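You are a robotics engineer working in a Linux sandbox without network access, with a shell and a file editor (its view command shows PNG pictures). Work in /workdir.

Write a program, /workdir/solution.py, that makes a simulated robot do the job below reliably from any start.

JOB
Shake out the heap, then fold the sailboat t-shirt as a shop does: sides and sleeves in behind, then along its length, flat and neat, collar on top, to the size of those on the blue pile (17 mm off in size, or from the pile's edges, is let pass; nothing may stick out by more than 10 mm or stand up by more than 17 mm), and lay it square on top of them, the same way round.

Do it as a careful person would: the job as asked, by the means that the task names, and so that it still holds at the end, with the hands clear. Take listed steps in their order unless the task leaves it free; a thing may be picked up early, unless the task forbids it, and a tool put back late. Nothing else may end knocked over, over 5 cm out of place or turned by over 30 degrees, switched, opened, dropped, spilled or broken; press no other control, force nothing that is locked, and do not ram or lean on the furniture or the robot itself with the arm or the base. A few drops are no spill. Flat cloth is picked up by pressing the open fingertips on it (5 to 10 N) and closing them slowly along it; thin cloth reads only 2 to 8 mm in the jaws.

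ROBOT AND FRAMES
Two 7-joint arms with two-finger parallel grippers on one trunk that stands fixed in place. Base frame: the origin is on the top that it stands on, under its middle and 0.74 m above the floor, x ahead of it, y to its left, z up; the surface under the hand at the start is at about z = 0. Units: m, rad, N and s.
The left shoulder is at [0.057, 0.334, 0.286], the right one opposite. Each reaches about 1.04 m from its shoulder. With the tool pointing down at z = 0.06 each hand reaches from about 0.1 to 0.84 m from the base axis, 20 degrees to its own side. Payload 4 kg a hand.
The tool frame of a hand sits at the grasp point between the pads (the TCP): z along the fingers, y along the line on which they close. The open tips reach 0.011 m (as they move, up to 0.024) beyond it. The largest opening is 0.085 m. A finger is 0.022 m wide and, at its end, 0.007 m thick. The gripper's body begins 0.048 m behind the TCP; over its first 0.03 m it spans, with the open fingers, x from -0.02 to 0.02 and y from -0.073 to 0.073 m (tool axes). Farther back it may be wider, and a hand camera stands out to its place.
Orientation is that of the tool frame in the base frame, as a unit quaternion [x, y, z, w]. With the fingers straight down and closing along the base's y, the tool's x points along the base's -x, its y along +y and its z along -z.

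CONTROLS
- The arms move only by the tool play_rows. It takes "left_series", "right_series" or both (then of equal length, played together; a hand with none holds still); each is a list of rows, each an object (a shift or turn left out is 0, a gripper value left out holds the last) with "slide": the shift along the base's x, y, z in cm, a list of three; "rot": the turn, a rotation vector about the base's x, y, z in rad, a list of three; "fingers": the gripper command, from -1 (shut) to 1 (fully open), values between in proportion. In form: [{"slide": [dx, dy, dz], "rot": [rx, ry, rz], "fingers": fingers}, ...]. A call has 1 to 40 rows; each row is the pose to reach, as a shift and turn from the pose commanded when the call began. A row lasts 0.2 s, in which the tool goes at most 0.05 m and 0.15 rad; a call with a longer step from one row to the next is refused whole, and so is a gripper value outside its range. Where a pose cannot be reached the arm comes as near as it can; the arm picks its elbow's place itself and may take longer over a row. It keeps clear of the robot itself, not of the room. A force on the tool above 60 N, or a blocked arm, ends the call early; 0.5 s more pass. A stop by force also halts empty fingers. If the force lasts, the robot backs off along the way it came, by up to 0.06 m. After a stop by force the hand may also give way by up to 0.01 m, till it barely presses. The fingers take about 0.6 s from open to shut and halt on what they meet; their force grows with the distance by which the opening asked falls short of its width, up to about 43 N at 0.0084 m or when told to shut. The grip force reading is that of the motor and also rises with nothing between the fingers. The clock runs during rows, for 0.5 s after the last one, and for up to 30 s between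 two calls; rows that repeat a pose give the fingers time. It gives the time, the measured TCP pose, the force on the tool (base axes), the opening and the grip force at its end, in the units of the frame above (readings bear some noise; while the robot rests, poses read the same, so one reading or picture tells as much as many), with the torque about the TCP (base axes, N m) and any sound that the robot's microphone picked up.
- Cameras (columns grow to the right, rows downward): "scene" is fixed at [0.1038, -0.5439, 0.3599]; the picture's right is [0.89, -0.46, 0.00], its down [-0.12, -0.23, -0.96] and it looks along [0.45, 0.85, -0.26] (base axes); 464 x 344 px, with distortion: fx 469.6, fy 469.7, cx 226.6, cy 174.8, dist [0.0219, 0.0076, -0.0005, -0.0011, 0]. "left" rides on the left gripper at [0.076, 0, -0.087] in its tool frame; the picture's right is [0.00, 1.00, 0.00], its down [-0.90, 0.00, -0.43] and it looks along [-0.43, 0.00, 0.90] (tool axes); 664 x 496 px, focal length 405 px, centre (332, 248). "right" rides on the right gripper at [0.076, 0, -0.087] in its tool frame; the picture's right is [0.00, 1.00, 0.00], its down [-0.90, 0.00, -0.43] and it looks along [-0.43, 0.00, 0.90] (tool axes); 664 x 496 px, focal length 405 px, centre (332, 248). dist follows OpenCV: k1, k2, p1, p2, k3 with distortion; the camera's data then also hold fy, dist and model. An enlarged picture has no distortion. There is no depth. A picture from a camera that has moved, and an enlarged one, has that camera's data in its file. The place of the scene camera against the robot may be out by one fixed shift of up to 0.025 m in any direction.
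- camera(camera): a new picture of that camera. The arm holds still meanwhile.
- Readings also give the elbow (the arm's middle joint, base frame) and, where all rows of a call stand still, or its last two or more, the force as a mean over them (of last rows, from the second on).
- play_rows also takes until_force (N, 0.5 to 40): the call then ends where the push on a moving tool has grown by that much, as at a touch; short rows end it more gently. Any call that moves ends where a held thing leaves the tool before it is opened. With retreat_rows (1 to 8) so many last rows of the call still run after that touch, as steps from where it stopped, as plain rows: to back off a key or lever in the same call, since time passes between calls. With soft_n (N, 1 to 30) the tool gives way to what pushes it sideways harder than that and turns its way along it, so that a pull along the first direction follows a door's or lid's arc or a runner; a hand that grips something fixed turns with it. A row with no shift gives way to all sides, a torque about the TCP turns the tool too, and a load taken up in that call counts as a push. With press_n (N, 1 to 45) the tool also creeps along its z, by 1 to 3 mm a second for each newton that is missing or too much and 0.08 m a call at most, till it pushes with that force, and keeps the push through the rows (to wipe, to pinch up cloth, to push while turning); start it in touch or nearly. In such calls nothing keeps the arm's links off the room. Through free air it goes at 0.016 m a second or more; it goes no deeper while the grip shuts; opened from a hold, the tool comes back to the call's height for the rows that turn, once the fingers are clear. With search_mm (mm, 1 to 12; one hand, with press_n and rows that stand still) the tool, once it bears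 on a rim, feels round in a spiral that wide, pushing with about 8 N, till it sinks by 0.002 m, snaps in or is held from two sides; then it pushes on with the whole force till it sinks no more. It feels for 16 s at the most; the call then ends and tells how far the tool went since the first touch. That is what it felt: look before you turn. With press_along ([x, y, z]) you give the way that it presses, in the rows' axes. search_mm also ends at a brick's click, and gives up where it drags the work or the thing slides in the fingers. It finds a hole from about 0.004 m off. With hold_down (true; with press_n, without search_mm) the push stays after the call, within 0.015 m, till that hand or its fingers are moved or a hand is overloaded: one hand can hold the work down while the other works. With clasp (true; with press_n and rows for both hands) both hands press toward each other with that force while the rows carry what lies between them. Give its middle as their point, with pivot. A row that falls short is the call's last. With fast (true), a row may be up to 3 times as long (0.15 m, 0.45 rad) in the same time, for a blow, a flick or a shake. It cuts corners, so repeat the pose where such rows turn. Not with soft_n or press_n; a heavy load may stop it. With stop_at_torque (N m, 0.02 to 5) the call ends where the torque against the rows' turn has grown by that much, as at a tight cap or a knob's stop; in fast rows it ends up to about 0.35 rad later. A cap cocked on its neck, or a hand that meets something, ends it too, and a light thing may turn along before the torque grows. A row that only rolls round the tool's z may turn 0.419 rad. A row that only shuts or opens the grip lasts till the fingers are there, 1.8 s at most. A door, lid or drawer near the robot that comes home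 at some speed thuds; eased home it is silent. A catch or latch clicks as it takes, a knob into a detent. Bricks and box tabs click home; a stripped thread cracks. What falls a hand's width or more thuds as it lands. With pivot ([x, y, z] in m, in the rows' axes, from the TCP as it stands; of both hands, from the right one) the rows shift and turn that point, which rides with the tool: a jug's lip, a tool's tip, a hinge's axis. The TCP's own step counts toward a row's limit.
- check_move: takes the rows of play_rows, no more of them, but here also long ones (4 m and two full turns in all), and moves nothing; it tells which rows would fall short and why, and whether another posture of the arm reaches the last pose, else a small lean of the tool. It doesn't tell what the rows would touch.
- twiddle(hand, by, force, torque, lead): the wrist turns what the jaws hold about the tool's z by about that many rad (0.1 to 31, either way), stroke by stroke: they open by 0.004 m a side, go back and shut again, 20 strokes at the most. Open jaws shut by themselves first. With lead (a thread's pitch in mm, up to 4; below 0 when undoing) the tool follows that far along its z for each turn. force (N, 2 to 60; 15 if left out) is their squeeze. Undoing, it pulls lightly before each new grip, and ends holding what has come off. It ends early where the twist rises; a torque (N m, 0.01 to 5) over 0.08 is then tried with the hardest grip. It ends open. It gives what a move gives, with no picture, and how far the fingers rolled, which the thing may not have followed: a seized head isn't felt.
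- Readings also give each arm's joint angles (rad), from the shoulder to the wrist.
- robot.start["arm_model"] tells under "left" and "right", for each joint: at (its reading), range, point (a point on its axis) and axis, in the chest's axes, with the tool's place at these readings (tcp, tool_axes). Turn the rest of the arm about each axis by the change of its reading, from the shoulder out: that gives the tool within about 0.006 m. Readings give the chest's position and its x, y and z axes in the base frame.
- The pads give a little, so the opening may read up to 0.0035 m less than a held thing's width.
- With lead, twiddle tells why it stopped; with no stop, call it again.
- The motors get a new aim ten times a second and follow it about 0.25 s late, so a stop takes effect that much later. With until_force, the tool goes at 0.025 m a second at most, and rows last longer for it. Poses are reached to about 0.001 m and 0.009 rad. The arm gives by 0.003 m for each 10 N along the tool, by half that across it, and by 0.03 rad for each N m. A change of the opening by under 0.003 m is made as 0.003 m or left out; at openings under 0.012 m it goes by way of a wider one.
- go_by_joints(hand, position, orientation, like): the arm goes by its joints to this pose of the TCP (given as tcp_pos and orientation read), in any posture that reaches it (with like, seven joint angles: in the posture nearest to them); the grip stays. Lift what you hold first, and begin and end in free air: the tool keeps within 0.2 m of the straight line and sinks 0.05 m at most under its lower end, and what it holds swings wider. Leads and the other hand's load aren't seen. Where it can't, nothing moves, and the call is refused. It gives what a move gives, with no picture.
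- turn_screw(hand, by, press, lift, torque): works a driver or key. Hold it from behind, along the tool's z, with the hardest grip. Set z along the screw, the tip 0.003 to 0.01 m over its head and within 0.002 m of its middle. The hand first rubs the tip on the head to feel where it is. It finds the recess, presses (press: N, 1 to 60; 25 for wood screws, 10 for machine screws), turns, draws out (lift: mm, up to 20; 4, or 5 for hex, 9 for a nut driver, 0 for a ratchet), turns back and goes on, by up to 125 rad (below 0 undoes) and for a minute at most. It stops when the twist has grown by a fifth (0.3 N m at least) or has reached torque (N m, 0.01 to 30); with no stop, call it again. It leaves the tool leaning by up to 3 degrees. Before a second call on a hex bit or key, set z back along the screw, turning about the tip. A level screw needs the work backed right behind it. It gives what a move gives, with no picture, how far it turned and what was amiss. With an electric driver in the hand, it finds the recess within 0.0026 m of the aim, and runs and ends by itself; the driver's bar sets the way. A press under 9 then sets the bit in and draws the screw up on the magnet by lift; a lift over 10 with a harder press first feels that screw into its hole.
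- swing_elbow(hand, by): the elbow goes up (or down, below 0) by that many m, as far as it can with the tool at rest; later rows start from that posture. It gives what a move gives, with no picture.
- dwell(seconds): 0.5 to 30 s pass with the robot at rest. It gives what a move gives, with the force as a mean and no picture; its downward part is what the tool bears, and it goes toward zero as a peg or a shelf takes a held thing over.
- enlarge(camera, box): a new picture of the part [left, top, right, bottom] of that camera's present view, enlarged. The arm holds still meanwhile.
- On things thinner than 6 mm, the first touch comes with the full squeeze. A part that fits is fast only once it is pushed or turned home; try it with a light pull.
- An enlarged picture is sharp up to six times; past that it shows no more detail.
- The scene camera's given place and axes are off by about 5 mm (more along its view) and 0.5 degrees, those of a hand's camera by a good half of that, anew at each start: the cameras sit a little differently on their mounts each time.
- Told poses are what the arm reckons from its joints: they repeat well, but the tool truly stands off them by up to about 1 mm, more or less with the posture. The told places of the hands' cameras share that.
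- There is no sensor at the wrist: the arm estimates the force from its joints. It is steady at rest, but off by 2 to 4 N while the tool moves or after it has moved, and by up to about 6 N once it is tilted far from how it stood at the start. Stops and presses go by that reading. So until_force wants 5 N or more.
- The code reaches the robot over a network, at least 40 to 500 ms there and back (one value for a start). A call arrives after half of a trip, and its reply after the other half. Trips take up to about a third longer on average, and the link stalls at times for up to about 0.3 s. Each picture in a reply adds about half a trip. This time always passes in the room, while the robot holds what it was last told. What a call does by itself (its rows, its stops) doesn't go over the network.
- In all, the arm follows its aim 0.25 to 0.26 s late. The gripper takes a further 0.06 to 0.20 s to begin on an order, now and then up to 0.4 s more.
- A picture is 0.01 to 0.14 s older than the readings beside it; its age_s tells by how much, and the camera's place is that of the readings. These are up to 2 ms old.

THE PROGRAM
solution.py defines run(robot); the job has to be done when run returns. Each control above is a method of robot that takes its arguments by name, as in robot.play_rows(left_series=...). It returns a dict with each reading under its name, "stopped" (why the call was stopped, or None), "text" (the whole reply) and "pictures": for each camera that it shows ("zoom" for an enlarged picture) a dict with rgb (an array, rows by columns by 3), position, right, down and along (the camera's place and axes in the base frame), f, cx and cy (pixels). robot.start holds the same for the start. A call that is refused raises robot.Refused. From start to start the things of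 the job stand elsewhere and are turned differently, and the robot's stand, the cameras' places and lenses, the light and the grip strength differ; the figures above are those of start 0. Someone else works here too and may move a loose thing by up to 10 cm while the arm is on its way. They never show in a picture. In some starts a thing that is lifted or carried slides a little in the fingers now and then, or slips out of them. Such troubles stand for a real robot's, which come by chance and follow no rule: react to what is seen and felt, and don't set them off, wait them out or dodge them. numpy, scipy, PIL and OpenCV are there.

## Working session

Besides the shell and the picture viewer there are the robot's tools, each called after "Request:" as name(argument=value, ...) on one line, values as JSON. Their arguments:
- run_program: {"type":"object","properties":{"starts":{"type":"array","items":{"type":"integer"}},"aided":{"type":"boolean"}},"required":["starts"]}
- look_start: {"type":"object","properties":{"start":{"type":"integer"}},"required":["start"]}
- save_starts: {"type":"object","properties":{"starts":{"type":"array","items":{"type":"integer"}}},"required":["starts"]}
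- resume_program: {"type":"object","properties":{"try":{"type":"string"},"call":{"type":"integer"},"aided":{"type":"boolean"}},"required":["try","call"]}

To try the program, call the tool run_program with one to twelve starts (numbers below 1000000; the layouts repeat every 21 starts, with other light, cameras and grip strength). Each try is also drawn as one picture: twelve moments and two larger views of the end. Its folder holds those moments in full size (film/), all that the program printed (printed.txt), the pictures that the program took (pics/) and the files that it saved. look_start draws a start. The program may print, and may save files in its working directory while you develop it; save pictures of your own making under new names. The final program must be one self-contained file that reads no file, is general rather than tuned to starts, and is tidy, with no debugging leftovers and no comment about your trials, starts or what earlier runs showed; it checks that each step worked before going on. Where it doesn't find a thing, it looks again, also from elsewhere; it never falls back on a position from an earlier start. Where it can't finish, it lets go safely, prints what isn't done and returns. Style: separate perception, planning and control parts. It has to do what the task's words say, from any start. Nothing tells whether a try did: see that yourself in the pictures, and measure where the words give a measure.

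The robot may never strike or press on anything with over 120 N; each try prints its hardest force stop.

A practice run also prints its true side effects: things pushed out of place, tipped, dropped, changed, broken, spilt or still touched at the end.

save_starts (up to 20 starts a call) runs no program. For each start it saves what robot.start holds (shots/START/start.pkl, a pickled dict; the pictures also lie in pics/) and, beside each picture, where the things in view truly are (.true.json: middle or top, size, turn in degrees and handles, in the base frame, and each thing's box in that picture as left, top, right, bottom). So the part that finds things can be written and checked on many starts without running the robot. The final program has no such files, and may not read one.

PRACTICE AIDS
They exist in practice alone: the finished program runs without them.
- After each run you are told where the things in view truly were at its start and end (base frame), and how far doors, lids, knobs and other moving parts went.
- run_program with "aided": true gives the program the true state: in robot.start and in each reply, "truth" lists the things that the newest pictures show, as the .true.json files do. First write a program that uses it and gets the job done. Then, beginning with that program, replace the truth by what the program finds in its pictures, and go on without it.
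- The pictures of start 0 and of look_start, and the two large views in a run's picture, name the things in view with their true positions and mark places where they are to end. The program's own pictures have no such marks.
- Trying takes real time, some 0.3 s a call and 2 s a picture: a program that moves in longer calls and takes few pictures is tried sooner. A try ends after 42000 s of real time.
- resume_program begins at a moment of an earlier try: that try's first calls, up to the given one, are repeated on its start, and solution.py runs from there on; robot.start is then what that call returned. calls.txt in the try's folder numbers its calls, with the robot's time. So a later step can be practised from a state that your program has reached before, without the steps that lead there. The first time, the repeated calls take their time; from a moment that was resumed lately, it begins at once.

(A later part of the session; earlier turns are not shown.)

```bash
cd /workdir; cat src/c_space.py
```

```text
# ----------------------------------------------------------------------------
# Planning: free space, ways through it, and places to look from
#
# A path is an array of poses; a move is a dict of equally long paths by hand.
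# ----------------------------------------------------------------------------

POSTS = np.array([[0.06, 0.33, 0.055, 0.34], [0.06, -0.33, 0.055, 0.34], [-0.01, 0.0, 0.05, 0.9]])  # x, y, radius, top
UNSEEN_WALLS = np.array([[1.0, 0.0, 0.53], [0.0, 1.0, 0.52], [0.0, -1.0, 0.52]])  # allowed for until the table is known
MARGIN, SITE_MARGIN, EXTRA_MARGIN = 0.012, 0.02, 0.023
ARM_ROOM = 0.03  # between a working arm and a waiting one
EXTRA_LEANS = np.array([np.zeros(2)] + [r * along(a) for r in (0.2, 0.4, 0.6, 0.85) for a in np.arange(8) * np.pi / 4])
BASELINE = 0.11
SIGHT_TILT = 0.26  # from the fingers to the middle of what the hand camera sees past them


def raised(poses, dz):
    return poses + np.array([0, 0, dz, 0, 0, 0])


def turned(poses, angle):
    return poses + np.array([0, 0, 0, angle, 0, 0])


def in_steps(move, step, turn):
    """The move cut into rows no longer than step (m) and turn (rad), and each row's place along the old paths."""
    counts = 1
    for path in move.values():
        change = np.diff(path, axis=0)
        angles = np.abs(change[:, 3]) + np.linalg.norm(change[:, 4:], axis=1)
        lengths = np.linalg.norm(change[:, :3], axis=1) + TCP_TO_TIP * np.linalg.norm(change[:, 4:], axis=1)
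        counts = np.maximum(counts, np.ceil(np.maximum(lengths / step, angles / turn)).astype(int))
    places = np.concatenate([k + np.arange(1, n + 1) / n for k, n in enumerate(counts)])
    knots = np.arange(len(counts) + 1)
    return {hand: np.column_stack([np.interp(places, knots, column) for column in np.transpose(path)])
            for hand, path in move.items()}, places


def arm_gap(one, other):
    """The room between two arms' balls, pose by pose."""
    (a, a_radii), (b, b_radii) = one, other
    return (np.linalg.norm(a[:, :, None] - b[:, None], axis=-1) - a_radii[:, None] - b_radii).min((1, 2))


def shortage(room):
    """The cost of having next to no room."""
    return 1500 * max(0.0, 0.003 - room)


class Space:
    """Tells how much room the arms have among the table, the walls, the pile and the robot itself."""

    def __init__(self):
        self.table = None
        self.pile = None
        self.margin = MARGIN
        self.side_lean = 0.6

    def but(self, **changes):
        """A copy with another pile, margin, or limit to how far a pinching hand leans sideways."""
        other = copy.copy(self)
        vars(other).update(changes)
        return other

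    def from_walls(self, xy):
        walls = self.table.walls if self.table else UNSEEN_WALLS
        return np.min(walls[:, 2] - xy[..., :2] @ walls[:, :2].T, axis=-1, initial=1.0)

    def room(self, hand, poses):
        """Room to spare at each pose (negative where it won't do), and the arm's balls."""
        arm = Postures(hand, poses)
        centres, radii = arm.balls()
        n = len(HAND_BALLS)
        beside = np.linalg.norm(centres[:, :n, None, :2] - POSTS[:, :2], axis=-1) - POSTS[:, 2]
        posts = np.maximum(beside, centres[:, :n, None, 2] - POSTS[:, 3]).min(-1) - radii[:n]
        walls = self.from_walls(centres) - radii
        room = [arm.slack, posts.min(1), (centres[:, 3:n, 2] - radii[3:n]).min(1) + 0.01,
                walls[:, :n].min(1) + 0.005, walls[:, n + 2:].min(1) - 0.06]
        if self.table is not None:
            room.append(self.table.inside(centres[:, :n]).min(1) + 0.08)
        if self.pile is not None:
            apart = np.maximum(self.pile.distance(centres[:, 1:n]) - 0.01, centres[:, 1:n, 2] - self.pile.height)
            room.append((apart - radii[1:n]).min(1) + 0.01)
        return np.min(room, axis=0), (centres, radii)

    def meets_wall(self, move):
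        """Whether a hand on its path would surely touch a wall."""
        balls = (Postures(hand, path).balls() for hand, path in move.items())
        return any((self.from_walls(centres) - radii)[:, :len(HAND_BALLS)].min() < -0.018 for centres, radii in balls)

    def pair_room(self, pairs):
        """Room to spare with both hands at each pair of poses."""
        (left, left_balls), (right, right_balls) = (self.room(hand, pairs[:, k]) for k, hand in enumerate(HANDS))
        return np.min([left, right, arm_gap(left_balls, right_balls)], axis=0)

    def leaned(self, hand, path, beside=None):
        """The path leant as little as gives the arm room (beside another arm's balls): cost, path, room, balls."""
        count, kinds = len(path), len(EXTRA_LEANS)
        extra = np.tile(EXTRA_LEANS, (count, 1, 1))
        extra[0] = np.outer(np.linspace(-1, 1, kinds), self.side_lean * along(path[0, 3]))  # both fingertips have to touch
        options = path[:, None] + np.pad(extra, ((0, 0), (0, 0), (4, 0)))
        room, (centres, radii) = self.room(hand, options.reshape(-1, 6))
        if beside is not None:
            room = np.minimum(room, arm_gap((centres, radii), (np.repeat(beside[0], kinds, 0), beside[1])))
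        room = room.reshape(count, kinds)
        low = np.clip(1.3 - path[:, 2:3] / 0.15, 0.2, 1.0)
        cost = 300 * np.clip(self.margin - room, 0, None) + 2 * low * (extra ** 2).sum(-1)
        total, back = cost[0], []
        for k in range(1, count):
            ways = total[:, None] + 2 * ((extra[k - 1][:, None] - extra[k]) ** 2).sum(-1)
            back.append(ways.argmin(0))
            total = ways.min(0) + cost[k]
        picks = [int(total.argmin())]
        for step in back[::-1]:
            picks.insert(0, step[picks[0]])
        chosen = np.arange(count), picks
        return total.min(), options[chosen], room[chosen].min(), (centres.reshape(count, kinds, -1, 3)[chosen], radii)

    def ways_round(self, hand, path):
        """The path with the gripper put round either way (it grips alike after a half turn), leant to fit."""
        roll = Postures(hand, path).roll
        middle = np.round(-(roll.max() + roll.min()) / 2 / np.pi)
        options = []
        for halves in (middle - 1, middle, middle + 1):
            farthest = np.abs(roll + halves * np.pi).max()
            if farthest < 3.7 or halves == middle:
                plain = turned(path, halves * np.pi)
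                cost, *rest = self.leaned(hand, plain)
                options.append((cost + 0.05 * farthest, *rest, plain))
        return options

    def fit(self, paths, wanted=1, limit=np.inf, known=None):
        """The best ways to give one or two paths to the hands: cost, move, and which path each hand takes.

        Pairs that cannot cost less than limit are left out; known keeps the work on single paths between calls.
        """
        known = {} if known is None else known

        def ways(hand, path):
            key = hand, path.tobytes(), self.side_lean
            known[key] = known.get(key) or self.ways_round(hand, path)
            return known[key]

        if len(paths) == 1:
            found = [(cost + shortage(min(room, self.aside(hand, path)[1] - ARM_ROOM)), {hand: path}, {hand: 0})
                     for hand in HANDS for cost, path, room, _, _ in ways(hand, paths[0])]
            return sorted(found, key=lambda item: item[0])[:wanted]
        pairs = [(pair[0][0] + pair[1][0] + shortage(min(pair[0][2], pair[1][2])), pair, order) for order in ((0, 1), (1, 0))
                 for pair in itertools.product(*(ways(hand, paths[k]) for hand, k in zip(HANDS, order)))]
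        found = []
        for least, pair, order in sorted(pairs, key=lambda item: item[0]):
            if least >= (found[wanted - 1][0] if len(found) >= wanted else limit):
                break
            fits = [option[:4] for option in pair]
            if arm_gap(fits[0][3], fits[1][3]).min() < self.margin:
                for k in (0, 1, 0):
                    fits[k] = self.leaned(HANDS[k], pair[k][4], fits[1 - k][3])
            move = {hand: fitted[1] for hand, fitted in zip(HANDS, fits)}
            rows, _ = in_steps({hand: np.vstack([path[0], path]) for hand, path in move.items()}, 0.04, 0.2)
            room = self.pair_room(np.stack([rows[hand] for hand in HANDS], 1)).min()
            crossed = np.max(move["right"][:, 1] - move["left"][:, 1])
            cost = fits[0][0] + fits[1][0] + shortage(room) + 30 * max(0.0, crossed - 0.03)
            found = sorted(found + [(cost, move, dict(zip(HANDS, order)))], key=lambda item: item[0])
        return found[:wanted]

    def parks(self, hand):
        """Poses in which a hand waits, the one farthest from the other arm first."""
        side = 1 if hand == "left" else -1
        poses = np.array([pose(SHOULDER[hand][:2] + reach * along(side * a), z, side * a) for z in (0.17, 0.34)
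                          for a in (0.6, 0.2, -0.2, -0.45, -0.7, -1.0) for reach in (0.41, 0.34, 0.54)])
        room = self.room(hand, poses)[0]
        return poses[room >= min(0.01, room.max())]

    def aside(self, busy, path, *preferred):
        """Where the other hand waits while one follows a path, and the room that this leaves between the arms."""
        options = np.array([*preferred, *self.parks(OTHER[busy])])
        (waiting, radii), (working, _) = Postures(OTHER[busy], options).balls(), Postures(busy, path).balls()
        gaps = arm_gap((waiting, radii), (working.reshape(1, -1, 3), np.tile(radii, len(path))))
        best = np.argmax(np.minimum(gaps, 0.08))
        return options[best], gaps[best]

    def way(self, start, goal, margin, seed):
        """A list of pairs of poses by which both empty hands get from one pair to another, or None.

        Where the straight way is blocked, trees of free ways are grown from both ends until they meet.
        """
        ends = np.array([start, goal])
        tightness = self.pair_room(ends) - 0.004

        def distance(a, b):
            return np.abs((a - b) * [1, 1, 1, 0.15, 0.25, 0.25]).max((-1, -2))

        def advance(a, b):
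            rows = np.linspace(a, b, int(distance(a, b) / 0.02) + 2)
            needed = np.minimum(tightness + 0.05 * distance(rows[:, None], ends), margin).min(1)
            blocked = np.flatnonzero(self.pair_room(rows) < needed)
            return rows[max(blocked[0] - 2, 0)] if len(blocked) else b

        def grow(tree, target):
            branch = tree[int(np.argmin(distance(np.array([branch[-1] for branch in tree]), target)))]
            tree.append(branch + [advance(branch[-1], target)])
            return tree[-1]

        random = np.random.default_rng(seed)
        trees, target = ([[start]], [[goal]]), goal
        for attempt in range(1500):
            first = grow(trees[attempt % 2], target)
            second = grow(trees[1 - attempt % 2], first[-1])
            if second[-1] is first[-1]:
                break
            target = start + random.random((2, 1)).round() * (goal - start)
            moved = random.random((2, 1)) < 0.7
            target = target + moved * random.normal(0, [0.15, 0.15, 0.12, 0.7, 0.25, 0.25], (2, 6))
            target[:, 2] = np.maximum(target[:, 2], ends[:, :, 2].min())
        else:
            return None
        route = (first + second[-2::-1])[::-1 if attempt % 2 else 1]
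        for _ in range(2):
            route = [p for a, b in zip(route, route[1:]) for p in np.linspace(a, b, 4)[:-1]] + route[-1:]
            short, k = route[:1], 0
            while k < len(route) - 1:
                k = next((n for n in range(len(route) - 1, k + 1, -1) if advance(route[k], route[n]) is route[n]), k + 1)
                short.append(route[k])
            route = short
        return route

    def step_aside(self, poses, hand):
        """A pose a short way beside a hand's, from which its camera gets a second view."""
        options = [{**poses, hand: poses[hand] + np.r_[BASELINE * along(poses[hand][3] + angle), 0, 0, 0, 0]}
                   for angle in (np.pi / 2, -np.pi / 2, 0.0, np.pi)]
        room = self.pair_room(np.array([[option[name] for name in HANDS] for option in options]))
        return options[np.argmax(room.clip(max=0.02))][hand]

    def lookouts(self, hand, points, now, height):
        """Poses from which the hand's camera sees the points, best first, with the camera's places."""
        target = (points.min(0) + points.max(0)) / 2
        offsets = [np.zeros(2)] + [r * along(a) for r in (0.1, 0.2, 0.3, 0.42) for a in np.arange(8) * np.pi / 4]
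        grid = np.array([[*(target[:2] + offset), height + rise, heading] for offset in offsets
                         for rise in (0.0, 0.06, 0.12, 0.18) for heading in np.arange(-6, 6) * np.pi / 6])
        place = grid[:, :3]
        aim = target - place
        slant = np.arctan2(np.linalg.norm(aim[:, :2], axis=1), -aim[:, 2])
        lean = -SIGHT_TILT * along(grid[:, 3]).T - aim[:, :2] * (slant / (np.linalg.norm(aim[:, :2], axis=1) + 1e-9))[:, None]
        poses = np.column_stack([grid, lean])
        tcp, axes = tool_frames(poses)
        poses[:, :3] += place - (tcp + axes @ CAMERA_PLACE)
        poses[:, 3] -= 2 * np.pi * np.round(Postures(hand, poses).roll / (2 * np.pi))
        room, (centres, radii) = self.room(hand, poses)
        rays = (points[None] - place[:, None]) @ axes @ CAMERA_AXES.T
        x, y = rays[..., 0] / rays[..., 2], rays[..., 1] / rays[..., 2]
        missed = 1 - ((np.abs(x) < 0.76) & (y > -0.57) & clear_of_fingers(x * 1.05, y + 0.02)).mean(1)
        cost = (10 * missed + (missed > 0) + slant + 1.5 * (place[:, 2] - height) + 0.04 * np.abs(poses[:, 3] - now[3])
                + 0.1 * np.linalg.norm(poses[:, 4:], axis=1) - 0.5 * place[:, 1] * SHOULDER[hand][1] - 5 * room.clip(max=0.03))
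        order = [k for k in np.argsort(cost) if room[k] > 0.012]
        return [(cost[k], poses[k], place[k], (centres[k:k + 1], radii)) for k in order]

    def viewpoints(self, points, now, height, pair):
        """Poses for both hands to look at the points, and the hands that look (two, apart, if pair), best first."""
        def hides(place, balls):
            centres, radii = balls[0][0], balls[1]
            rays = points - place
            share = np.clip((centres - place) @ rays.T / (rays ** 2).sum(1), 0, 1)
            distance = np.linalg.norm(place + share[..., None] * rays - centres[:, None], axis=-1)
            return (distance < radii[:, None] + 0.015).any()

        lookouts = {hand: self.lookouts(hand, points, now[hand], height) for hand in HANDS}
        ranked = sorted(((item, hand) for hand in HANDS for item in lookouts[hand][:40]), key=lambda e: e[0][0])
        for (_, first, place, balls), hand in ranked:
            other = OTHER[hand]
            if pair:
                for _, second, there, its_balls in lookouts[other][:250]:
                    if (np.linalg.norm(there[:2] - place[:2]) > 0.19 and arm_gap(balls, its_balls)[0] > 0.06
                            and not hides(place, its_balls) and not hides(there, balls)):
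                        return {hand: first, other: second}, [hand, other]
            else:
                for rest in (now[other], *self.parks(other)):
                    its_balls = Postures(other, rest).balls()
                    if rest[2] > 0.15 and arm_gap(balls, its_balls)[0] > 0.14 and not hides(place, its_balls):
                        return {hand: first, other: rest}, [hand]
        raise Failure("no place to look from was found")
```

```bash
cd /workdir; cat src/d_plan.py
```

```text
# ----------------------------------------------------------------------------
# Planning: the steps
#
# Places on the shirt are (x, y): from its middle line, and up from its hem.
# ----------------------------------------------------------------------------

BODY_OUTLINE = np.array([[0.161, 0.0], [0.158, 0.25], [0.16, 0.37], [0.125, 0.398], [0.052, 0.437]])
SLEEVE_OUTLINE = np.array([[0.2, 0.25], [0.232, 0.32], [0.19, 0.365]])
ON_TABLE, LAID = 0.004, 0.012
LEVEL = np.zeros(2)
INSET = 0.024
SKEWS = sorted(itertools.product((0.0, 0.7, -0.7, 1.5), repeat=2), key=lambda skews: np.abs(skews).sum())
FOLD_LINE = np.array([-0.015, -0.007])  # against the pile's side, at hem and chest: the chest is to cover the rest
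SKEW_TAKES = 0.008  # how much farther in the fold comes for each radian that the sleeve's grip is skewed
SLEEVE_BELOW_COLLAR = 0.127
# Grips for want of room: skew towards the collar, shift inwards, shift towards the collar, and drawback.
HEM_GRIPS = [(0.0, 0.0, 0.0, 0.0), (-0.6, 0.0, 0.0, 1.8), (0.6, 0.0, 0.0, 5.0), (-0.6, 0.0, 0.025, 6.0),
             (-1.57, -0.006, 0.013, 11.0), (0.0, 0.0, 0.045, 14.0)]
SLEEVE_GRIPS = [(0.0, 0.0, 0.0, 0.0), (0.6, 0.0, 0.0, 1.8), (-0.6, 0.0, 0.018, 4.0), (1.57, 0.0, -0.018, 10.0),
                (0.6, 0.02, 0.0, 12.0), (-0.6, 0.02, 0.018, 14.0), (1.57, 0.018, -0.018, 20.0), (0.6, 0.04, 0.0, 40.0)]
FALLS_SHORT = 0.072  # what the bend and the pinch take off a flap that is folded over
SHOULDER_INSET = 0.031
PACKET_X, PACKET_INSET = 0.066, 0.026
# Grips at the fold: skew, limit to the sideways lean, share of the usual lean, and drawback.
PACKET_GRIPS = [(0.2, 0.15, 1, 0), (0.37, 0.15, 1, 2), (0.55, 0.15, 1, 6), (0.2, 0.4, 1, 7), (0.2, 0.15, 0.4, 9), (0.45, 0.4, 1, 12)]
PACKET_LEAN, PILE_LEAN, PACKET_END_LEAN = 0.3, 0.08, 0.4  # on the pile, the outer finger has to pass over its edge
PACKET_HANG, PACKET_RELEASE = 0.14, 0.018  # the hands' height over the table on the way, and over the pile at the end
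PACKET_BEYOND = 0.009  # what the pinch takes off the packet's length until it is let go


class Grip:
    """A pinch across the cloth's edge: where the fingers meet, and the direction that leads off the cloth."""

    def __init__(self, place, outward, lean=0.0, ground=0.0):
        self.place, self.outward = place, outward
        self.pose = pose(place, ground + ON_TABLE, bearing(outward) + np.pi / 2, lean * outward)


class Step:
    """What the hands do from first touch to lifting off again; Space.fit decides which hand takes which path.

    A step with a shake has it at that knot of its paths, and its fingers close from both sides.
    Otherwise the inner finger stays where it is and the outer one comes to it, so the hand sweeps inwards.
    The pinch may lean sideways by side_lean, and has to catch cloth of at least that thickness.
    """

    def __init__(self, grips, paths, opening, pace, shake=None, drawback=0.0, side_lean=0.6, thickness=0.0007):
        self.grips, self.opening, self.pace, self.shake, self.drawback = grips, opening, pace, shake, drawback
        self.side_lean, self.thickness = side_lean, thickness
        self.sweep = 0.05 if shake else 0.5
        self.paths = [np.vstack([path, raised(path[-1], 0.05)]) for path in paths]
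        for grip, path in zip(grips, self.paths):
            path[0, :2] += self.sweep * opening * grip.outward

    def pinch(self, grip, start):
        """The pose in which a hand that starts as given has shut, and its shift for each metre that the jaws are open."""
        lean = abs(start[4:] @ grip.outward)
        return np.r_[grip.place, start[2:]], np.r_[self.sweep * np.cos(lean) * grip.outward, np.sin(lean) / 2, 0, 0, 0]


def ranked(space, steps, wanted=1, limit=np.inf):
    """The best ways, below a limit, to do one of the steps: cost, step, move and each hand's grip."""
    found, known = [], {}
    for step in sorted(steps, key=lambda step: step.drawback):
        bound = found[wanted - 1][0] if len(found) >= wanted else limit
        if step.drawback > bound - 1:
            break
        fits = space.but(side_lean=step.side_lean).fit(step.paths, wanted, bound - step.drawback, known)
        found += [(cost + step.drawback, step, move, {hand: step.grips[k] for hand, k in order.items()})
                  for cost, move, order in fits]
        found.sort(key=lambda option: option[0])
    return found[:wanted]


def least_cost(space, steps, limit):
    return min([limit] + [option[0] for option in ranked(space, steps, 1, limit)])


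def ways_to_do(space, steps):
    """The ways to try in turn: the best ones, then those that keep more room."""
    for margin in (space.margin, space.margin + EXTRA_MARGIN):
        options = ranked(space.but(margin=margin), steps, 4)
        yield from (option[1:] for option in options if option[0] < options[0][0] + 20 and not space.meets_wall(option[2]))


def on_shirt(body, x, y):
    return body.at(x, y - body.length / 2)


def carry_over(grips, stations, half, final_turns=(0.0, 0.0), lift=0.08):
    """Two paths that lift two grips and take them side by side through stations (middle, z, lean) of one direction.

    The first grip ends on the left of that direction; the fingers end closing along it, but for
    final_turns. The first station is knot 8.
    """
    first_middle, first_z, first_lean = stations[0]
    direction = unit(stations[-1][0] - first_middle)
    middle, span = (grips[0].place + grips[1].place) / 2, grips[0].place - grips[1].place
    turn = wrap(bearing(left_of(direction)) - bearing(span))
    paths = []
    for side, grip, final_turn in zip((1, -1), grips, final_turns):
        heading = grip.pose[3]
        change = turn + wrap(2 * (bearing(direction) + np.pi / 2 + final_turn - heading - turn)) / 2
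        knots = [grip.pose, pose(grip.place, lift, heading, grip.pose[4:] / 2)]
        for share in np.arange(1, 7) / 7:
            apart = np.linalg.norm(span) / 2 * (1 - share) + half * share
            place = middle + share * (first_middle - middle) + side * apart * along(bearing(span) + share * turn)
            lean = share * first_lean + max(0.0, 0.5 - share) * grip.pose[4:]
            knots.append(pose(place, lift + (first_z - lift) * share ** 0.5, heading + share * change, lean))
        knots += [pose(place + side * half * left_of(direction), z, heading + change, lean) for place, z, lean in stations]
        paths.append(np.array(knots))
    return paths


def lay_down(grips, half, end, direction, drop, opening, skews=(0.0, 0.0)):
    """Hangs the shirt from two grips, shakes it, and lays it down on a slope that ends at end."""
    run = drop + 0.02
    stations = [(end - 0.62 * run * direction, drop + 0.03, LEVEL)]
    stations += [(end - share * run * direction, LAID + share * (drop - LAID), LEVEL) for share in np.linspace(1, 0, 5)]
    return Step(grips, carry_over(grips, stations, half, skews), opening, 0.045, shake=8, drawback=3 * np.abs(skews).sum())


def hem_lay(corners, print_way, site, skews=(0.0, 0.0)):
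    """Takes the shirt by the corners of its hem, so that the print faces print_way, and lays it face down on a site."""
    corners = sorted(corners, key=lambda corner: -corner @ left_of(print_way))
    across = unit(corners[0] - corners[1])
    grips = [Grip(corner, rotated(left_of(across), skew)) for corner, skew in zip(corners, skews)]
    return lay_down(grips, 0.153, on_shirt(site, 0.0, 0.026), -site.up, 0.44, 0.04, skews)


def fold_over(grip, end, end_z, direction):
    """A path that goes up and down at about 45 degrees, so that the flap does not pull at the rest."""
    share = np.linspace(0, 1, 7)
    start_z, span = grip.pose[2], end - grip.place
    z = start_z + share * (end_z - start_z) + 0.88 * np.linalg.norm(span) * np.minimum(share, 1 - share)
    leans = np.outer(np.clip(1.25 * share, 0, 1), 0.4 * direction - grip.pose[4:]) + grip.pose[4:]
    skew = wrap(bearing(grip.outward) - bearing(-direction))
    mirror_turn = -2 * skew if abs(skew) < 1.2 else 0.0
    return np.column_stack([grip.place + np.outer(share, span), z, grip.pose[3] + mirror_turn * share, leans])


def side_holds(cloth, body, side, deeper):
    """Where to take a side of the shirt: at the corner of the hem, and at the sleeve."""
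    out, inset = side * body.right, INSET + deeper
    hem = cloth.inside_edge(on_shirt(body, side * 0.13, 0.06), -body.up, 0.013)
    reach = min(side * body.local(cloth.inside_edge(hem - 0.03 * out, out, 0.0))[0], body.width / 2)
    sleeve = cloth.inside_edge(on_shirt(body, 0.0, body.length - SLEEVE_BELOW_COLLAR), out, inset)
    return body.at(side * (reach - inset), body.local(hem)[1]), sleeve


def fold_line(pile):
    """How far from the middle line a side is to be folded, at the hem and at the chest."""
    return pile.width / 2 + FOLD_LINE


def second_fold_line(cloth, body, pile):
    """The same for the right side, so that it makes up for most of what the left one lies off."""
    found = [np.median(cloth.reaches(body, -1, y + np.linspace(-0.03, 0.03, 7))) for y in (-0.16, 0.1)]
    return fold_line(pile) + np.clip(0.7 * (fold_line(pile) - found), -0.012, 0.012)


def side_folds(holds, body, side, line, sleeve_z=0.018):
    """Ways to fold one side in over the back."""
    def variants(hold, choices, half, end_z, skew_takes):
        for skew, inwards, upwards, drawback in choices:
            grip = Grip(hold - inwards * side * body.right + upwards * body.up, rotated(side * body.right, side * skew))
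            x, y = body.local(grip.place)
            end = body.at(2 * side * (half + skew_takes * min(abs(skew), 0.6)) - x, y)
            yield grip, fold_over(grip, end, end_z, -side * body.right), drawback

    for pair in itertools.product(variants(holds[0], HEM_GRIPS, line[0], LAID, 0.0),
                                  variants(holds[1], SLEEVE_GRIPS, line[1], sleeve_z, SKEW_TAKES)):
        grips, paths, drawbacks = zip(*pair)
        yield Step(grips, paths, 0.036, 0.025, drawback=sum(drawbacks))


def tucks(cloth, tip, excess, outward):
    """Ways to bring in a tip that sticks out of a folded side by excess."""
    for skew in (0.0, 0.6, -0.6):
        grip = Grip(spot_near(cloth.mask, tip, 0.02), rotated(outward, skew))
        end = grip.place - max(2 * (excess - 0.02), excess + 0.01) * outward
        yield Step([grip], [fold_over(grip, end, 0.018, -outward)], 0.036, 0.02, drawback=3 * abs(skew))


def shoulders(cloth, strip):
    """The corners at the collar end when both sides are folded in, and how far that end has been pushed together."""
    corners = [corner_of(cloth, 1.7 * side * strip.right + strip.up, 0.0) for side in (1, -1)]
    return corners, strip.length / 2 - strip.local(cloth.outline)[:, 1].max()


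def length_folds(corners, slack, strip, pile, deeper=0.0):
    """Ways to fold the collar end over the hem, so that it is as long as the pile."""
    line = strip.length / 2 - pile.length - (FALLS_SHORT + slack) / 2
    for drawback, skew in ((0.0, 0.6), (2.0, 0.3), (5.0, 0.9), (6.0, 0.0)):
        holds = [corner - (SHOULDER_INSET + deeper) * rotated(strip.up, -side * max(skew, 0.55))
                 for corner, side in zip(corners, (1, -1))]
        grips = [Grip(place, rotated(strip.up, -side * skew), 0.1) for place, side in zip(holds, (1, -1))]
        x, y = strip.local(np.array(holds)).T
        ends = strip.at(x - x.mean() / 2, 2 * line - y)
        paths = [fold_over(grip, end, 0.014, -strip.up) for grip, end in zip(grips, ends)]
        yield Step(grips, paths, SHOULDER_INSET + 0.02, 0.03, drawback=drawback)


def fold_holds(cloth, packet, deeper):
    """Where to take the folded shirt: at the fold."""
    return [cloth.inside_edge(packet.at(side * PACKET_X, 0.0), -packet.up, PACKET_INSET + deeper) for side in (1, -1)]


def stackings(holds, packet, pile, ground=0.0):
    """Ways to lift the packet by its fold and draw it onto the pile, on an arc over the pile's collar end."""
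    brink = pile.at(0.0, pile.length / 2)
    x, y = packet.local(np.array(holds)).T
    crumpled = (pile.length - packet.length) / 2  # about so much of a difference in length goes as the packet hangs
    ends = pile.at(x, (y + y.mean() - crumpled) / 2 - PACKET_BEYOND)
    far = (brink - ends.mean(0)) @ pile.up
    share = np.linspace(0, 1, 6)
    angles = (1 - share) * np.pi / 2 + share * PACKET_RELEASE / far
    radii = (1 - share) * (PACKET_HANG - pile.height) + share * far
    for (skew, side_lean, lean, drawback), (run_up, haste) in itertools.product(PACKET_GRIPS, ((0.12, 0), (0.05, 2))):
        grips = [Grip(place, rotated(-packet.up, side * skew), PILE_LEAN if ground else lean * PACKET_LEAN, ground)
                 for place, side in zip(holds, (1, -1))]
        tilt = -lean * PACKET_END_LEAN * pile.up
        stations = [(brink + run_up * pile.up, PACKET_HANG, tilt / 2)]
        stations += [(brink - radius * np.cos(angle) * pile.up, pile.height + radius * np.sin(angle), tilt * (1 + part) / 2)
                     for angle, radius, part in zip(angles, radii, share)]
        paths = carry_over(grips, stations, PACKET_X, (skew, -skew), (PACKET_HANG + ground) / 2)
        for path, end in zip(paths, ends):
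            path[2:, :2] += np.outer(np.minimum(np.arange(1, len(path) - 1) / 7, 1), end - path[-1, :2])
        yield Step(grips, paths, PACKET_INSET + 0.028, 0.03, drawback=drawback + haste, side_lean=side_lean, thickness=0.002)


# ----------------------------------------------------------------------------
# Planning: where on the table to work
# ----------------------------------------------------------------------------

def dense(polygon, spacing=0.04):
    return np.concatenate([np.linspace(a, b, int(np.linalg.norm(b - a) / spacing) + 2)[:-1]
                           for a, b in zip(polygon, np.roll(polygon, -1, 0))])


def mirrored(half):
    return np.vstack([half, (half * [-1, 1])[::-1]])


# Outlines round the flat shirt's middle, each with the clearance it wants and the cost of each metre lacking.
FLAT_SHIRT = [(dense(mirrored(BODY_OUTLINE)) - [0.0, SHIRT_LENGTH / 2], 0.025, 600),
              (mirrored(SLEEVE_OUTLINE) - [0.0, SHIRT_LENGTH / 2], 0.015, 300)]
ROOMY = 32.0  # a site that costs no more is good enough
STACKED = 0.036  # what the folded shirt adds to the pile's height


def clearance(space, xy):
    """How far points on the table are from its edges, the walls, the pile and the robot."""
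    posts = (np.linalg.norm(xy[..., None, :] - POSTS[:, :2], axis=-1) - POSTS[:, 2]).min(-1)
    return np.min([space.pile.distance(xy) - 0.011, space.table.inside(xy), space.from_walls(xy) - 0.01,
                   posts - 0.02, xy[..., 0] - 0.08], axis=0)


def clear_places(space, shapes, angle, most):
    """A few places, well apart, for the origin of shapes (points, clearance wanted, weight), each with its cost."""
    grid = np.mgrid[0.1:0.85:0.01, -0.6:0.6:0.01].reshape(2, -1).T
    grid = grid[clearance(space, grid) > 0.08]
    frame, cost = Box(LEVEL, angle, 0, 0), np.linalg.norm(grid - [0.45, 0.0], axis=1)
    for points, wanted, weight in shapes:
        cost += weight * np.clip(wanted - clearance(space, grid[:, None] + frame.at(*points.T)).min(1), 0, None)
    places = []
    for k in np.argsort(cost):
        if len(places) == most or cost[k] > cost.min() + 6:
            break
        if all(np.linalg.norm(grid[k] - place) > 0.03 for _, place in places):
            places.append((cost[k], grid[k]))
    return places


def site_tasks(body, pile):
    """The steps to choose from for laying the shirt on a site, for each fold there, and for taking it to the pile."""
    lay = hem_lay([on_shirt(body, side * 0.153, 0.008) for side in (1, -1)], -body.up, body)
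    lay.paths = [path[lay.shake:] for path in lay.paths]
    packet = Box(on_shirt(body, 0.0, 0.085), body.angle + np.pi, pile.width, pile.length)
    return [[lay], length_folds([on_shirt(body, side * 0.085, 0.417) for side in (1, -1)], 0.0, body, pile),
            *(side_folds(on_shirt(body, side * np.array([0.137, 0.19]), np.array([0.013, 0.315])), body, side, fold_line(pile))
              for side in (1, -1)),
            stackings([packet.at(side * PACKET_X, PACKET_INSET - pile.length / 2) for side in (1, -1)], packet, pile)]


def effort(space, tasks, limit):
    """How awkward the tasks are for the arms; the count stops at limit."""
    total = 0.0
    for steps in tasks:
        if total < limit:
            total += least_cost(space.but(margin=SITE_MARGIN), steps, limit - total)
    return total


def choose_site(space, least=np.inf, degrees=10, places=4):
    """The cost and the Box of the best place to fold the shirt; no Box if none costs less than least."""
    sites = [(cost, Box(place, angle, SHIRT_WIDTH, SHIRT_LENGTH)) for angle in np.radians(np.arange(0, 360, degrees))
             for cost, place in clear_places(space, FLAT_SHIRT, angle, places)]
    best = None
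    for cost, site in sorted(sites, key=lambda item: item[0]):
        if cost + 8 > least:
            break
        cost += effort(space, site_tasks(site, space.pile), least - cost)
        if cost < least - 0.01:
            least, best = cost, site
    return least, best


def pushes(space, shift):
    """Ways to push the pile along one of its axes with one open hand, the best first: cost and move."""
    way = unit(shift)
    touch = space.pile.centre - (np.max((space.pile.corners() - space.pile.centre) @ way) + 0.008) * way
    high, low = space.pile.height + 0.045, -0.005
    places = [(touch - 0.03 * way, high), (touch - 0.03 * way, low), (touch + shift / 2, low), (touch + shift, low),
              (touch + shift - 0.02 * way, low), (touch + shift - 0.02 * way, high)]
    options = []
    for hand, lean in itertools.product(HANDS, (0.3, 0.15, 0.0, 0.5)):
        paths = np.array([[pose(place, z, bearing(way) + halves * np.pi, -lean * way) for place, z in places]
                          for halves in range(-2, 3)])
        room = np.minimum(space.room(hand, paths[:, :2].reshape(-1, 6))[0].reshape(-1, 2).min(1),
                          space.but(pile=None).room(hand, paths[:, 2:].reshape(-1, 6))[0].reshape(-1, 4).min(1))
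        path, room = paths[room.argmax()], room.max()
        if room > -0.02:
            room = min(room, space.aside(hand, path)[1] - ARM_ROOM)
        options.append((shortage(room) + 200 * max(0.0, 0.025 - room) + 8 * abs(lean - 0.3), {hand: path}))
    return sorted(options, key=lambda option: option[0])


def detours(space, heap):
    """Routes of one or two pushes that take the pile aside, past the heap, and later bring it back: cost and shifts."""
    home, steps = space.pile, np.arange(-6, 7) * 0.05
    legs = {}

    def leg_cost(start, shift):
        pile, moved, way = home.shifted(start), home.shifted(start + shift), unit(shift)
        overhang = max(0.0, -space.table.inside(moved.corners()).min())
        if (overhang > 0.05 or space.from_walls(moved.corners()).min() < 0.03 or moved.distance(heap).min() < 0.01
                or (moved.distance(POSTS[:, :2]) - POSTS[:, 2]).min() < 0.025):
            return np.inf
        on_heap = pile.shifted(-0.05 * way).distance(heap).min() < 0
        moved.height += STACKED
        return (2 + 10 * np.linalg.norm(shift) + 100 * overhang + 4 * on_heap
                + pushes(space.but(pile=pile), shift)[0][0] + pushes(space.but(pile=moved), -shift)[0][0])

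    for first, second in ((home.right, home.up), (home.up, home.right)):
        for a in steps[steps != 0]:
            cost = leg_cost(LEVEL, a * first)
            for b in steps if cost < 25 else ():
                route = [a * first, b * second] if b else [a * first]
                key = tuple(np.round(sum(route), 3))
                total = cost + (leg_cost(*route) if b else 0.0)
                if total < legs.get(key, (30,))[0]:
                    legs[key] = total, route
    return list(legs.values())


def choose_route(space, heap):
    """The pushes that make room by taking the pile aside; none if there is room enough."""
    least, route = choose_site(space)[0], []
    for cost, shifts in sorted(detours(space, heap), key=lambda detour: detour[0]) if least > ROOMY else ():
        total, site = choose_site(space.but(pile=space.pile.shifted(sum(shifts))), least - cost, 20, 3)
        if site:
            least, route = cost + total, shifts
    return route


def heap_grips(space, mask):
    """Grips on the two far ends of a heap, where the sleeves tend to lie; first the slimmer end."""
    cloth = points_of(mask)
    ends = sorted(far_ends(mask), key=lambda end: np.sum(np.linalg.norm(cloth - end, axis=1) < 0.05))
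    across, lifts = left_of(unit(ends[1] - ends[0])), []
    for skews in SKEWS:
        grips = [Grip(spot_near(mask, end, 0.018), rotated(across, skew)) for end, skew in zip(ends, skews)]
        paths = [np.array([grip.pose, raised(grip.pose, 0.08)]) for grip in grips]
        lifts.append(Step(grips, paths, 0.0, 0.0, drawback=2 * np.abs(skews).sum()))
    return ranked(space, lifts)[0][1].grips


def shake_outs(space, grips, site):
    """Ways to shake the heap out and lay it down, so that its hem can then be taken to the site."""
    shapes = [(dense(mirrored(np.array([[0.18, -0.27], [0.17, -0.08], [0.22, -0.04], [0.22, 0.02]]))), 0.025, 500)]
    now = bearing(grips[0].place - grips[1].place) - np.pi / 2
    for turn in np.radians(np.arange(-150, 151, 15)):
        way = along(now + turn)
        for cost, end in clear_places(space, shapes, now + turn, 3):
            step = lay_down(grips, 0.195, end, way, 0.30, 0.055)
            following = hem_lay([end - 0.235 * way + side * 0.15 * left_of(way) for side in (1, -1)], -way, site)
            step.drawback = cost + 0.3 * abs(turn) + least_cost(space, [following], 60)
            yield step


def shaken_area(step):
    """The outline within which the shirt lies after it has been shaken out."""
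    left, right = (path[-1, :2] for path in step.paths)
    way = -left_of(unit(left - right))
    return Box((left + right) / 2 - 0.12 * way, bearing(way), 0.46, 0.36).corners()


def pats(places, height):
    """Paths that bring the fingertips down on one or two places."""
    heading = bearing(places[-1] - places[0])
    return [np.array([pose(place, height + rise, heading) for rise in (0.04, 0.0)]) for place in places]
```

```bash
cd /workdir; cat src/e_control.py
```

```text
# ----------------------------------------------------------------------------
# Control
# ----------------------------------------------------------------------------

PRESS, PAT = 8.5, 10.0
NEARLY_SHUT, FULL_JAWS = 0.018, 0.016
ELBOW_DRIFT, ELBOW_ROOM = 0.015, 0.08


def tip_drop(opening):
    """How much higher the fingertips stand at this opening than when shut."""
    return 0.057 * (1 - np.sqrt(1 - ((opening / 2 - 0.005) / 0.057) ** 2))


def touching(grip, shift, opening):
    """The pose in which the open fingertips touch the cloth for a grip."""
    return raised(grip + opening * shift, 0.009 * np.linalg.norm(grip[4:]) - tip_drop(opening))


def first(flags):
    """The number of flags before the first that is set."""
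    return int(np.argmax(np.r_[flags, True]))


class Arms:
    """Moves the two hands and takes their pictures."""

    def __init__(self, robot, space):
        self.robot, self.space = robot, space
        self.wood = {}
        self.pose = {}
        self.read(robot.start)

    def read(self, reply):
        self.reply = reply
        for hand in HANDS:
            tcp = np.array(reply[f"{hand}_tcp_pos"], float)
            axes = Rotation.from_quat(reply[f"{hand}_orientation"]).as_matrix()
            self.pose[hand] = pose_of(tcp, axes, 0.0)
            roll = reply[f"{hand}_joint angles"][6] * (-1 if hand == "left" else 1)
            self.pose[hand][3] += 2 * np.pi * np.round((roll - Postures(hand, self.pose[hand]).roll[0]) / (2 * np.pi))

    def jaws(self, hand):
        return self.reply[f"{hand}_gripper_width"]

    def series(self, rows, openings=()):
        """Rows of poses as the robot takes them; openings has a width (or None) for each row."""
        series = {}
        for hand, path in rows.items():
            (tcp,), (axes,) = tool_frames(self.pose[hand])
            tcps, frames = tool_frames(path)
            turns = Rotation.from_matrix(frames @ axes.T).as_rotvec()
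            for before, turn in zip(turns, turns[1:]):
                if np.linalg.norm(turn - before) > np.pi:
                    turn -= 2 * np.pi * unit(turn)
            series[f"{hand}_series"] = [{"slide": (100 * (p - tcp)).tolist(), "rot": r.tolist()}
                                        for p, r in zip(tcps, turns)]
            for row, width in zip(series[f"{hand}_series"], openings):
                if width is not None:
                    row["fingers"] = float(np.clip(2 * width / FULL_OPENING - 1, -1, 1))
        return series

    def play(self, rows, openings=(), **options):
        self.read(self.robot.play_rows(**self.series(rows, openings), **options))

    def out_of_reach(self, rows):
        """For each row, whether the robot as it stands would fall short of it."""
        lists = re.findall(r"fall short: row ([\d, ]+)", self.robot.check_move(**self.series(rows))["text"])
        numbers = [int(number) for number in re.findall(r"\d+", " ".join(lists))]
        return np.isin(np.arange(len(next(iter(rows.values())))) + 1, numbers)

    def shortfalls(self, move):
        """The same for a whole move."""
        for step in (0.06, 0.1, 0.2):
            rows, places = in_steps({hand: np.vstack([self.pose[hand], path]) for hand, path in move.items()}, step, 4 * step)
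            if len(places) <= 40:
                break
        return self.out_of_reach({hand: path[:40] for hand, path in rows.items()})

    def near_a_wall(self, rows):
        """For each row, whether an elbow, which the robot lets drift sideways, could by then have come near a wall."""
        near = []
        for hand, path in rows.items():
            arm = Postures(hand, np.vstack([self.pose[hand], path]))
            sideways = left_of(along(arm.azimuth)).T
            offset = (self.reply[f"{hand}_elbow"] - arm.elbow[0])[:2] @ sideways[0]
            drift = np.minimum(ELBOW_DRIFT * np.arange(len(sideways)), 0.2)[:, None]
            near += [self.space.from_walls(arm.elbow[:, :2] + (offset + sign * drift) * sideways) < ELBOW_ROOM for sign in (1, -1)]
        return np.any(near, axis=0)[1:]

    def raise_elbows(self, tolerance):
        """Swings each elbow up that has sunk away from where the planning takes it to be."""
        for hand in HANDS:
            offset = Postures(hand, self.pose[hand]).elbow[0] - self.reply[f"{hand}_elbow"]
            if np.linalg.norm(offset) > tolerance:
                try:
                    self.read(self.robot.swing_elbow(hand=hand, by=float(max(offset[2], 0.0) + 0.02)))
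                except self.robot.Refused:
                    pass

    def follow(self, move, step=0.04, openings=None, regardless=False):
        """Goes along a move from the present poses; openings has a width (or None) for each of its poses.

        Rows that stay out of reach with the elbows raised end the move, unless it is to go on regardless.
        """
        rows, places = in_steps({hand: np.vstack([self.pose[hand], path]) for hand, path in move.items()}, step, 0.14)
        widths = [None if openings is None else openings[int(np.ceil(place - 1e-9)) - 1] for place in places]
        done, halted_at = 0, None

        def part(count):
            return {hand: path[done:done + count] for hand, path in rows.items()}

        while done < len(places):
            if self.near_a_wall(part(4)).any():
                self.raise_elbows(0.03)
            wound = np.max([np.abs(path[:, 3] - path[0, 3]) for path in part(40).values()], axis=0) > 2.5
            count = min(max(first(wound | self.near_a_wall(part(40))), 2), len(places) - done)
            free = count if halted_at == done and regardless else first(self.out_of_reach(part(count)))
            if free < count:
                if free <= 1 and halted_at == done:
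                    raise Blocked("the arms cannot go on")
                count = max(free - 1, 0)
                halted_at = done + count
            if count:
                self.play(part(count), widths[done:done + count])
                self.check_arrival(part(count), 0.05 if regardless else 0.02)
            done += count
            if halted_at == done:
                self.raise_elbows(0.02)

    def check_arrival(self, rows, tolerance):
        stopped = self.reply["stopped"]
        if stopped:
            raise (Slipped if "left the tool" in stopped else Blocked)(f"a move ended early ({stopped})")
        if max(np.linalg.norm(self.pose[hand][:3] - path[-1, :3]) for hand, path in rows.items()) > tolerance:
            raise Blocked("a move fell short")

    def travel(self, goal, opening, lowest):
        """Brings both empty hands to poses, crossing no lower than lowest."""
        for attempt, margin in enumerate((0.02, 0.03, 0.01, 0.015)):
            self.unwind()
            with contextlib.suppress(Blocked):
                self.cross(goal, opening, lowest, margin, attempt)
                if not self.wound_up():
                    return self.raise_elbows(0.05)
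        raise Blocked("no free way for the arms was found")

    def cross(self, goal, opening, lowest, margin=0.015, seed=0):
        """One try at travel."""
        ends = np.array([[poses[hand] for hand in HANDS] for poses in (self.pose, goal)])
        clear = ends.copy()
        clear[..., 2] = np.maximum(clear[..., 2], lowest)
        route = self.space.way(*clear, margin, seed)
        if route is None:
            raise Blocked("no free way for the arms was found")
        route = np.array([ends[0], *route, ends[1]])
        moving = np.abs(np.diff(route, axis=0)).max((1, 2)) > 0.003
        moving[-1] |= not moving.any()
        self.follow({hand: route[1:][moving, k] for k, hand in enumerate(HANDS)}, 0.045, [opening] * moving.sum())

    def make_ready(self, move, opening, lowest):
        """Brings the hands to the start of a move, and one that has no part in it out of the way."""
        goal = {hand: path[0] for hand, path in move.items()}
        for idle in set(HANDS) - set(move):
            here = [self.pose[idle]] if self.pose[idle][2] > 0.15 else []
            goal[idle] = self.space.aside(OTHER[idle], move[OTHER[idle]], *here)[0]
        self.travel(goal, opening, lowest)

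    def wound_up(self):
        """The hands whose upper arm leans back or is turned far round, which brings the shoulder to its limits."""
        joints = {hand: self.reply[f"{hand}_joint angles"] for hand in HANDS}
        return [hand for hand in HANDS if joints[hand][1] < -0.15 or abs(joints[hand][2]) > 1.7]

    def unwind(self):
        """Takes such arms by their joints to the usual posture."""
        for hand in self.wound_up():
            with contextlib.suppress(Blocked):
                self.cross({hand: np.r_[self.pose[hand][:2], max(self.pose[hand][2], 0.22), self.pose[hand][3:]],
                            OTHER[hand]: self.space.parks(OTHER[hand])[0]}, FULL_OPENING, 0.14)
            arm = Postures(hand, pose([0.42, 0.55 * SHOULDER[hand][1]], 0.3, 0.0))
            self.read(self.robot.go_by_joints(hand=hand, position=arm.tcp[0].tolist(), like=arm.joints(),
                                              orientation=Rotation.from_matrix(arm.axes[0]).as_quat().tolist()))

    def settle(self):
        self.read(self.robot.dwell(seconds=0.5))

    def picture(self, hand, points=None):
        """A View from a hand's camera; with points, enlarged to the part that holds them."""
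        if points is None:
            return View(self.robot.camera(camera=hand)["pictures"][hand])
        camera = self.robot.start["pictures"][hand]
        (tcp,), (axes,) = tool_frames(self.pose[hand])
        rays = (points - tcp - axes @ CAMERA_PLACE) @ axes @ CAMERA_AXES.T
        pixels = camera["f"] * rays[:, :2] / rays[:, 2:] + [camera["cx"], camera["cy"]]
        size = np.array(camera["rgb"].shape[1::-1])
        half = size / 2 * min(1.0, np.max((np.ptp(pixels, axis=0) + 16) / size))
        middle = np.clip((pixels.min(0) + pixels.max(0)) / 2, half, size - half)
        box = [int(round(v)) for v in (*(middle - half), *(middle + half))]
        return View(self.robot.enlarge(camera=hand, box=box)["pictures"]["zoom"])

    def look(self, points, height=0.5, pair=False, lowest=0.08):
        """Views of the points from above: one, or two from places apart."""
        goal, hands = self.space.viewpoints(points, self.pose, height, pair)
        self.travel(goal, FULL_OPENING, lowest)
        self.settle()
        return [self.picture(hand, points).balance(self.wood[hand]) for hand in hands]

    def look_twice(self, points, height, lowest):
        """Two views of the points by one camera, a step apart, to tell heights from."""
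        goal, (hand,) = self.space.viewpoints(points, self.pose, height, False)
        self.travel(goal, FULL_OPENING, lowest)
        self.settle()
        earlier = self.picture(hand, points)
        self.travel({**goal, hand: self.space.step_aside(goal, hand)}, FULL_OPENING, lowest)
        self.settle()
        return [view.balance(self.wood[hand]) for view in (earlier, self.picture(hand, points))]

    def pinch(self, grips, opening, thickness):
        """Presses the open fingertips on the cloth and closes them slowly along it; tells whether all hold enough.

        A grip is the pose to end at, and the hand's shift from it for each metre that the jaws are open.
        """
        widths = np.r_[[opening] * 4, np.linspace(opening, NEARLY_SHUT, int((opening - NEARLY_SHUT) / 0.009) + 2)]
        touch = {hand: touching(*grip, opening) for hand, grip in grips.items()}
        self.follow({hand: np.array([raised(p, 0.015), p]) for hand, p in touch.items()}, 0.045, regardless=True)
        self.play({hand: self.pose[hand] + np.outer(widths - opening, shift) for hand, (_, shift) in grips.items()},
                  widths, press_n=PRESS, press_along=[0, 0, -1])
        # Shut under the press, the fingers would stall on the table before they grip hard.
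        self.play({hand: np.tile(raised(self.pose[hand] - NEARLY_SHUT * shift * [1, 1, 0.5, 0, 0, 0], 0.002), (2, 1))
                   for hand, (_, shift) in grips.items()}, [0.0])
        return all(thickness < self.jaws(hand) < FULL_JAWS for hand in grips)

    def carry(self, move, pace, shake=None):
        """Takes the pinched cloth along a move, shaking it at that knot; tells whether it got to the end.

        Cloth that slips from one hand is taken back by the other or, once past the middle, on to the end.
        """
        def go(knots):
            self.follow({hand: path[knots] for hand, path in move.items()}, pace, regardless=True)

        count = len(next(iter(move.values())))
        try:
            if shake:
                go(slice(1, shake + 1))
                self.shake(left_of(unit(self.pose["left"][:2] - self.pose["right"][:2])))
            go(slice((shake or 0) + 1, None))
            return True
        except Slipped:
            here = int(np.argmin(sum(np.linalg.norm(path[:, :3] - self.pose[hand][:3], axis=1) for hand, path in move.items())))
            onward = here >= count // 2
            with contextlib.suppress(Slipped):
                go(slice(min(here + 1, count - 1), None) if onward else slice(max(here - 1, 0), None, -1))
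            return onward

    def shake(self, direction):
        swing = np.outer([1, 1, -1, -1, 1, 1, -1, -1, 0, 0], np.r_[0.04 * direction, 0, 0, 0, 0])
        rows = {hand: self.pose[hand] + swing for hand in HANDS}
        self.play(rows, fast=True)
        self.check_arrival(rows, 0.05)

    def pat(self, move):
        """Presses with the fingertips at the end of a move, and goes back to its start."""
        self.follow({hand: path[1:] for hand, path in move.items()})
        self.play({hand: np.tile(self.pose[hand], (3, 1)) for hand in move}, press_n=PAT, press_along=[0, 0, -1])
        self.follow({hand: path[:1] for hand, path in move.items()})

    def release(self, hands, opening=0.03):
        """Opens the fingers, the lower one staying where it is, and draws the hands back along their fingers."""
        rows = {}
        for hand in hands:
            here = self.pose[hand]
            axes = tool_frames(here)[1][0]
            upper = axes[:, 1] * np.clip(axes[2, 1] / 0.3, -1, 1) * (opening - self.jaws(hand)) / 2
            shifts = [upper / 2, upper, upper - 0.012 * axes[:, 2], upper - 0.03 * axes[:, 2] + 0.004 * UP,
                      upper - 0.03 * axes[:, 2] + 0.025 * UP]
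            rows[hand] = here + np.pad(shifts, ((0, 0), (0, 3)))
        self.play(rows, [opening])

    def let_go(self):
        """Sets down whatever the hands hold, and lifts them clear."""
        def to_heights(hands, lowest, highest):
            rises = {hand: np.clip(self.pose[hand][2], lowest, highest) - self.pose[hand][2] for hand in hands}
            if any(rises.values()):
                with contextlib.suppress(Failure, self.robot.Refused):
                    self.follow({hand: raised(self.pose[hand][None], rise) for hand, rise in rises.items()})

        holding = [hand for hand in HANDS if self.jaws(hand) < FULL_JAWS]
        to_heights(holding, -np.inf, 0.09)
        if holding:
            self.play({hand: np.tile(self.pose[hand], (2, 1)) for hand in holding}, [0.04])
        to_heights(HANDS, 0.18, np.inf)
```

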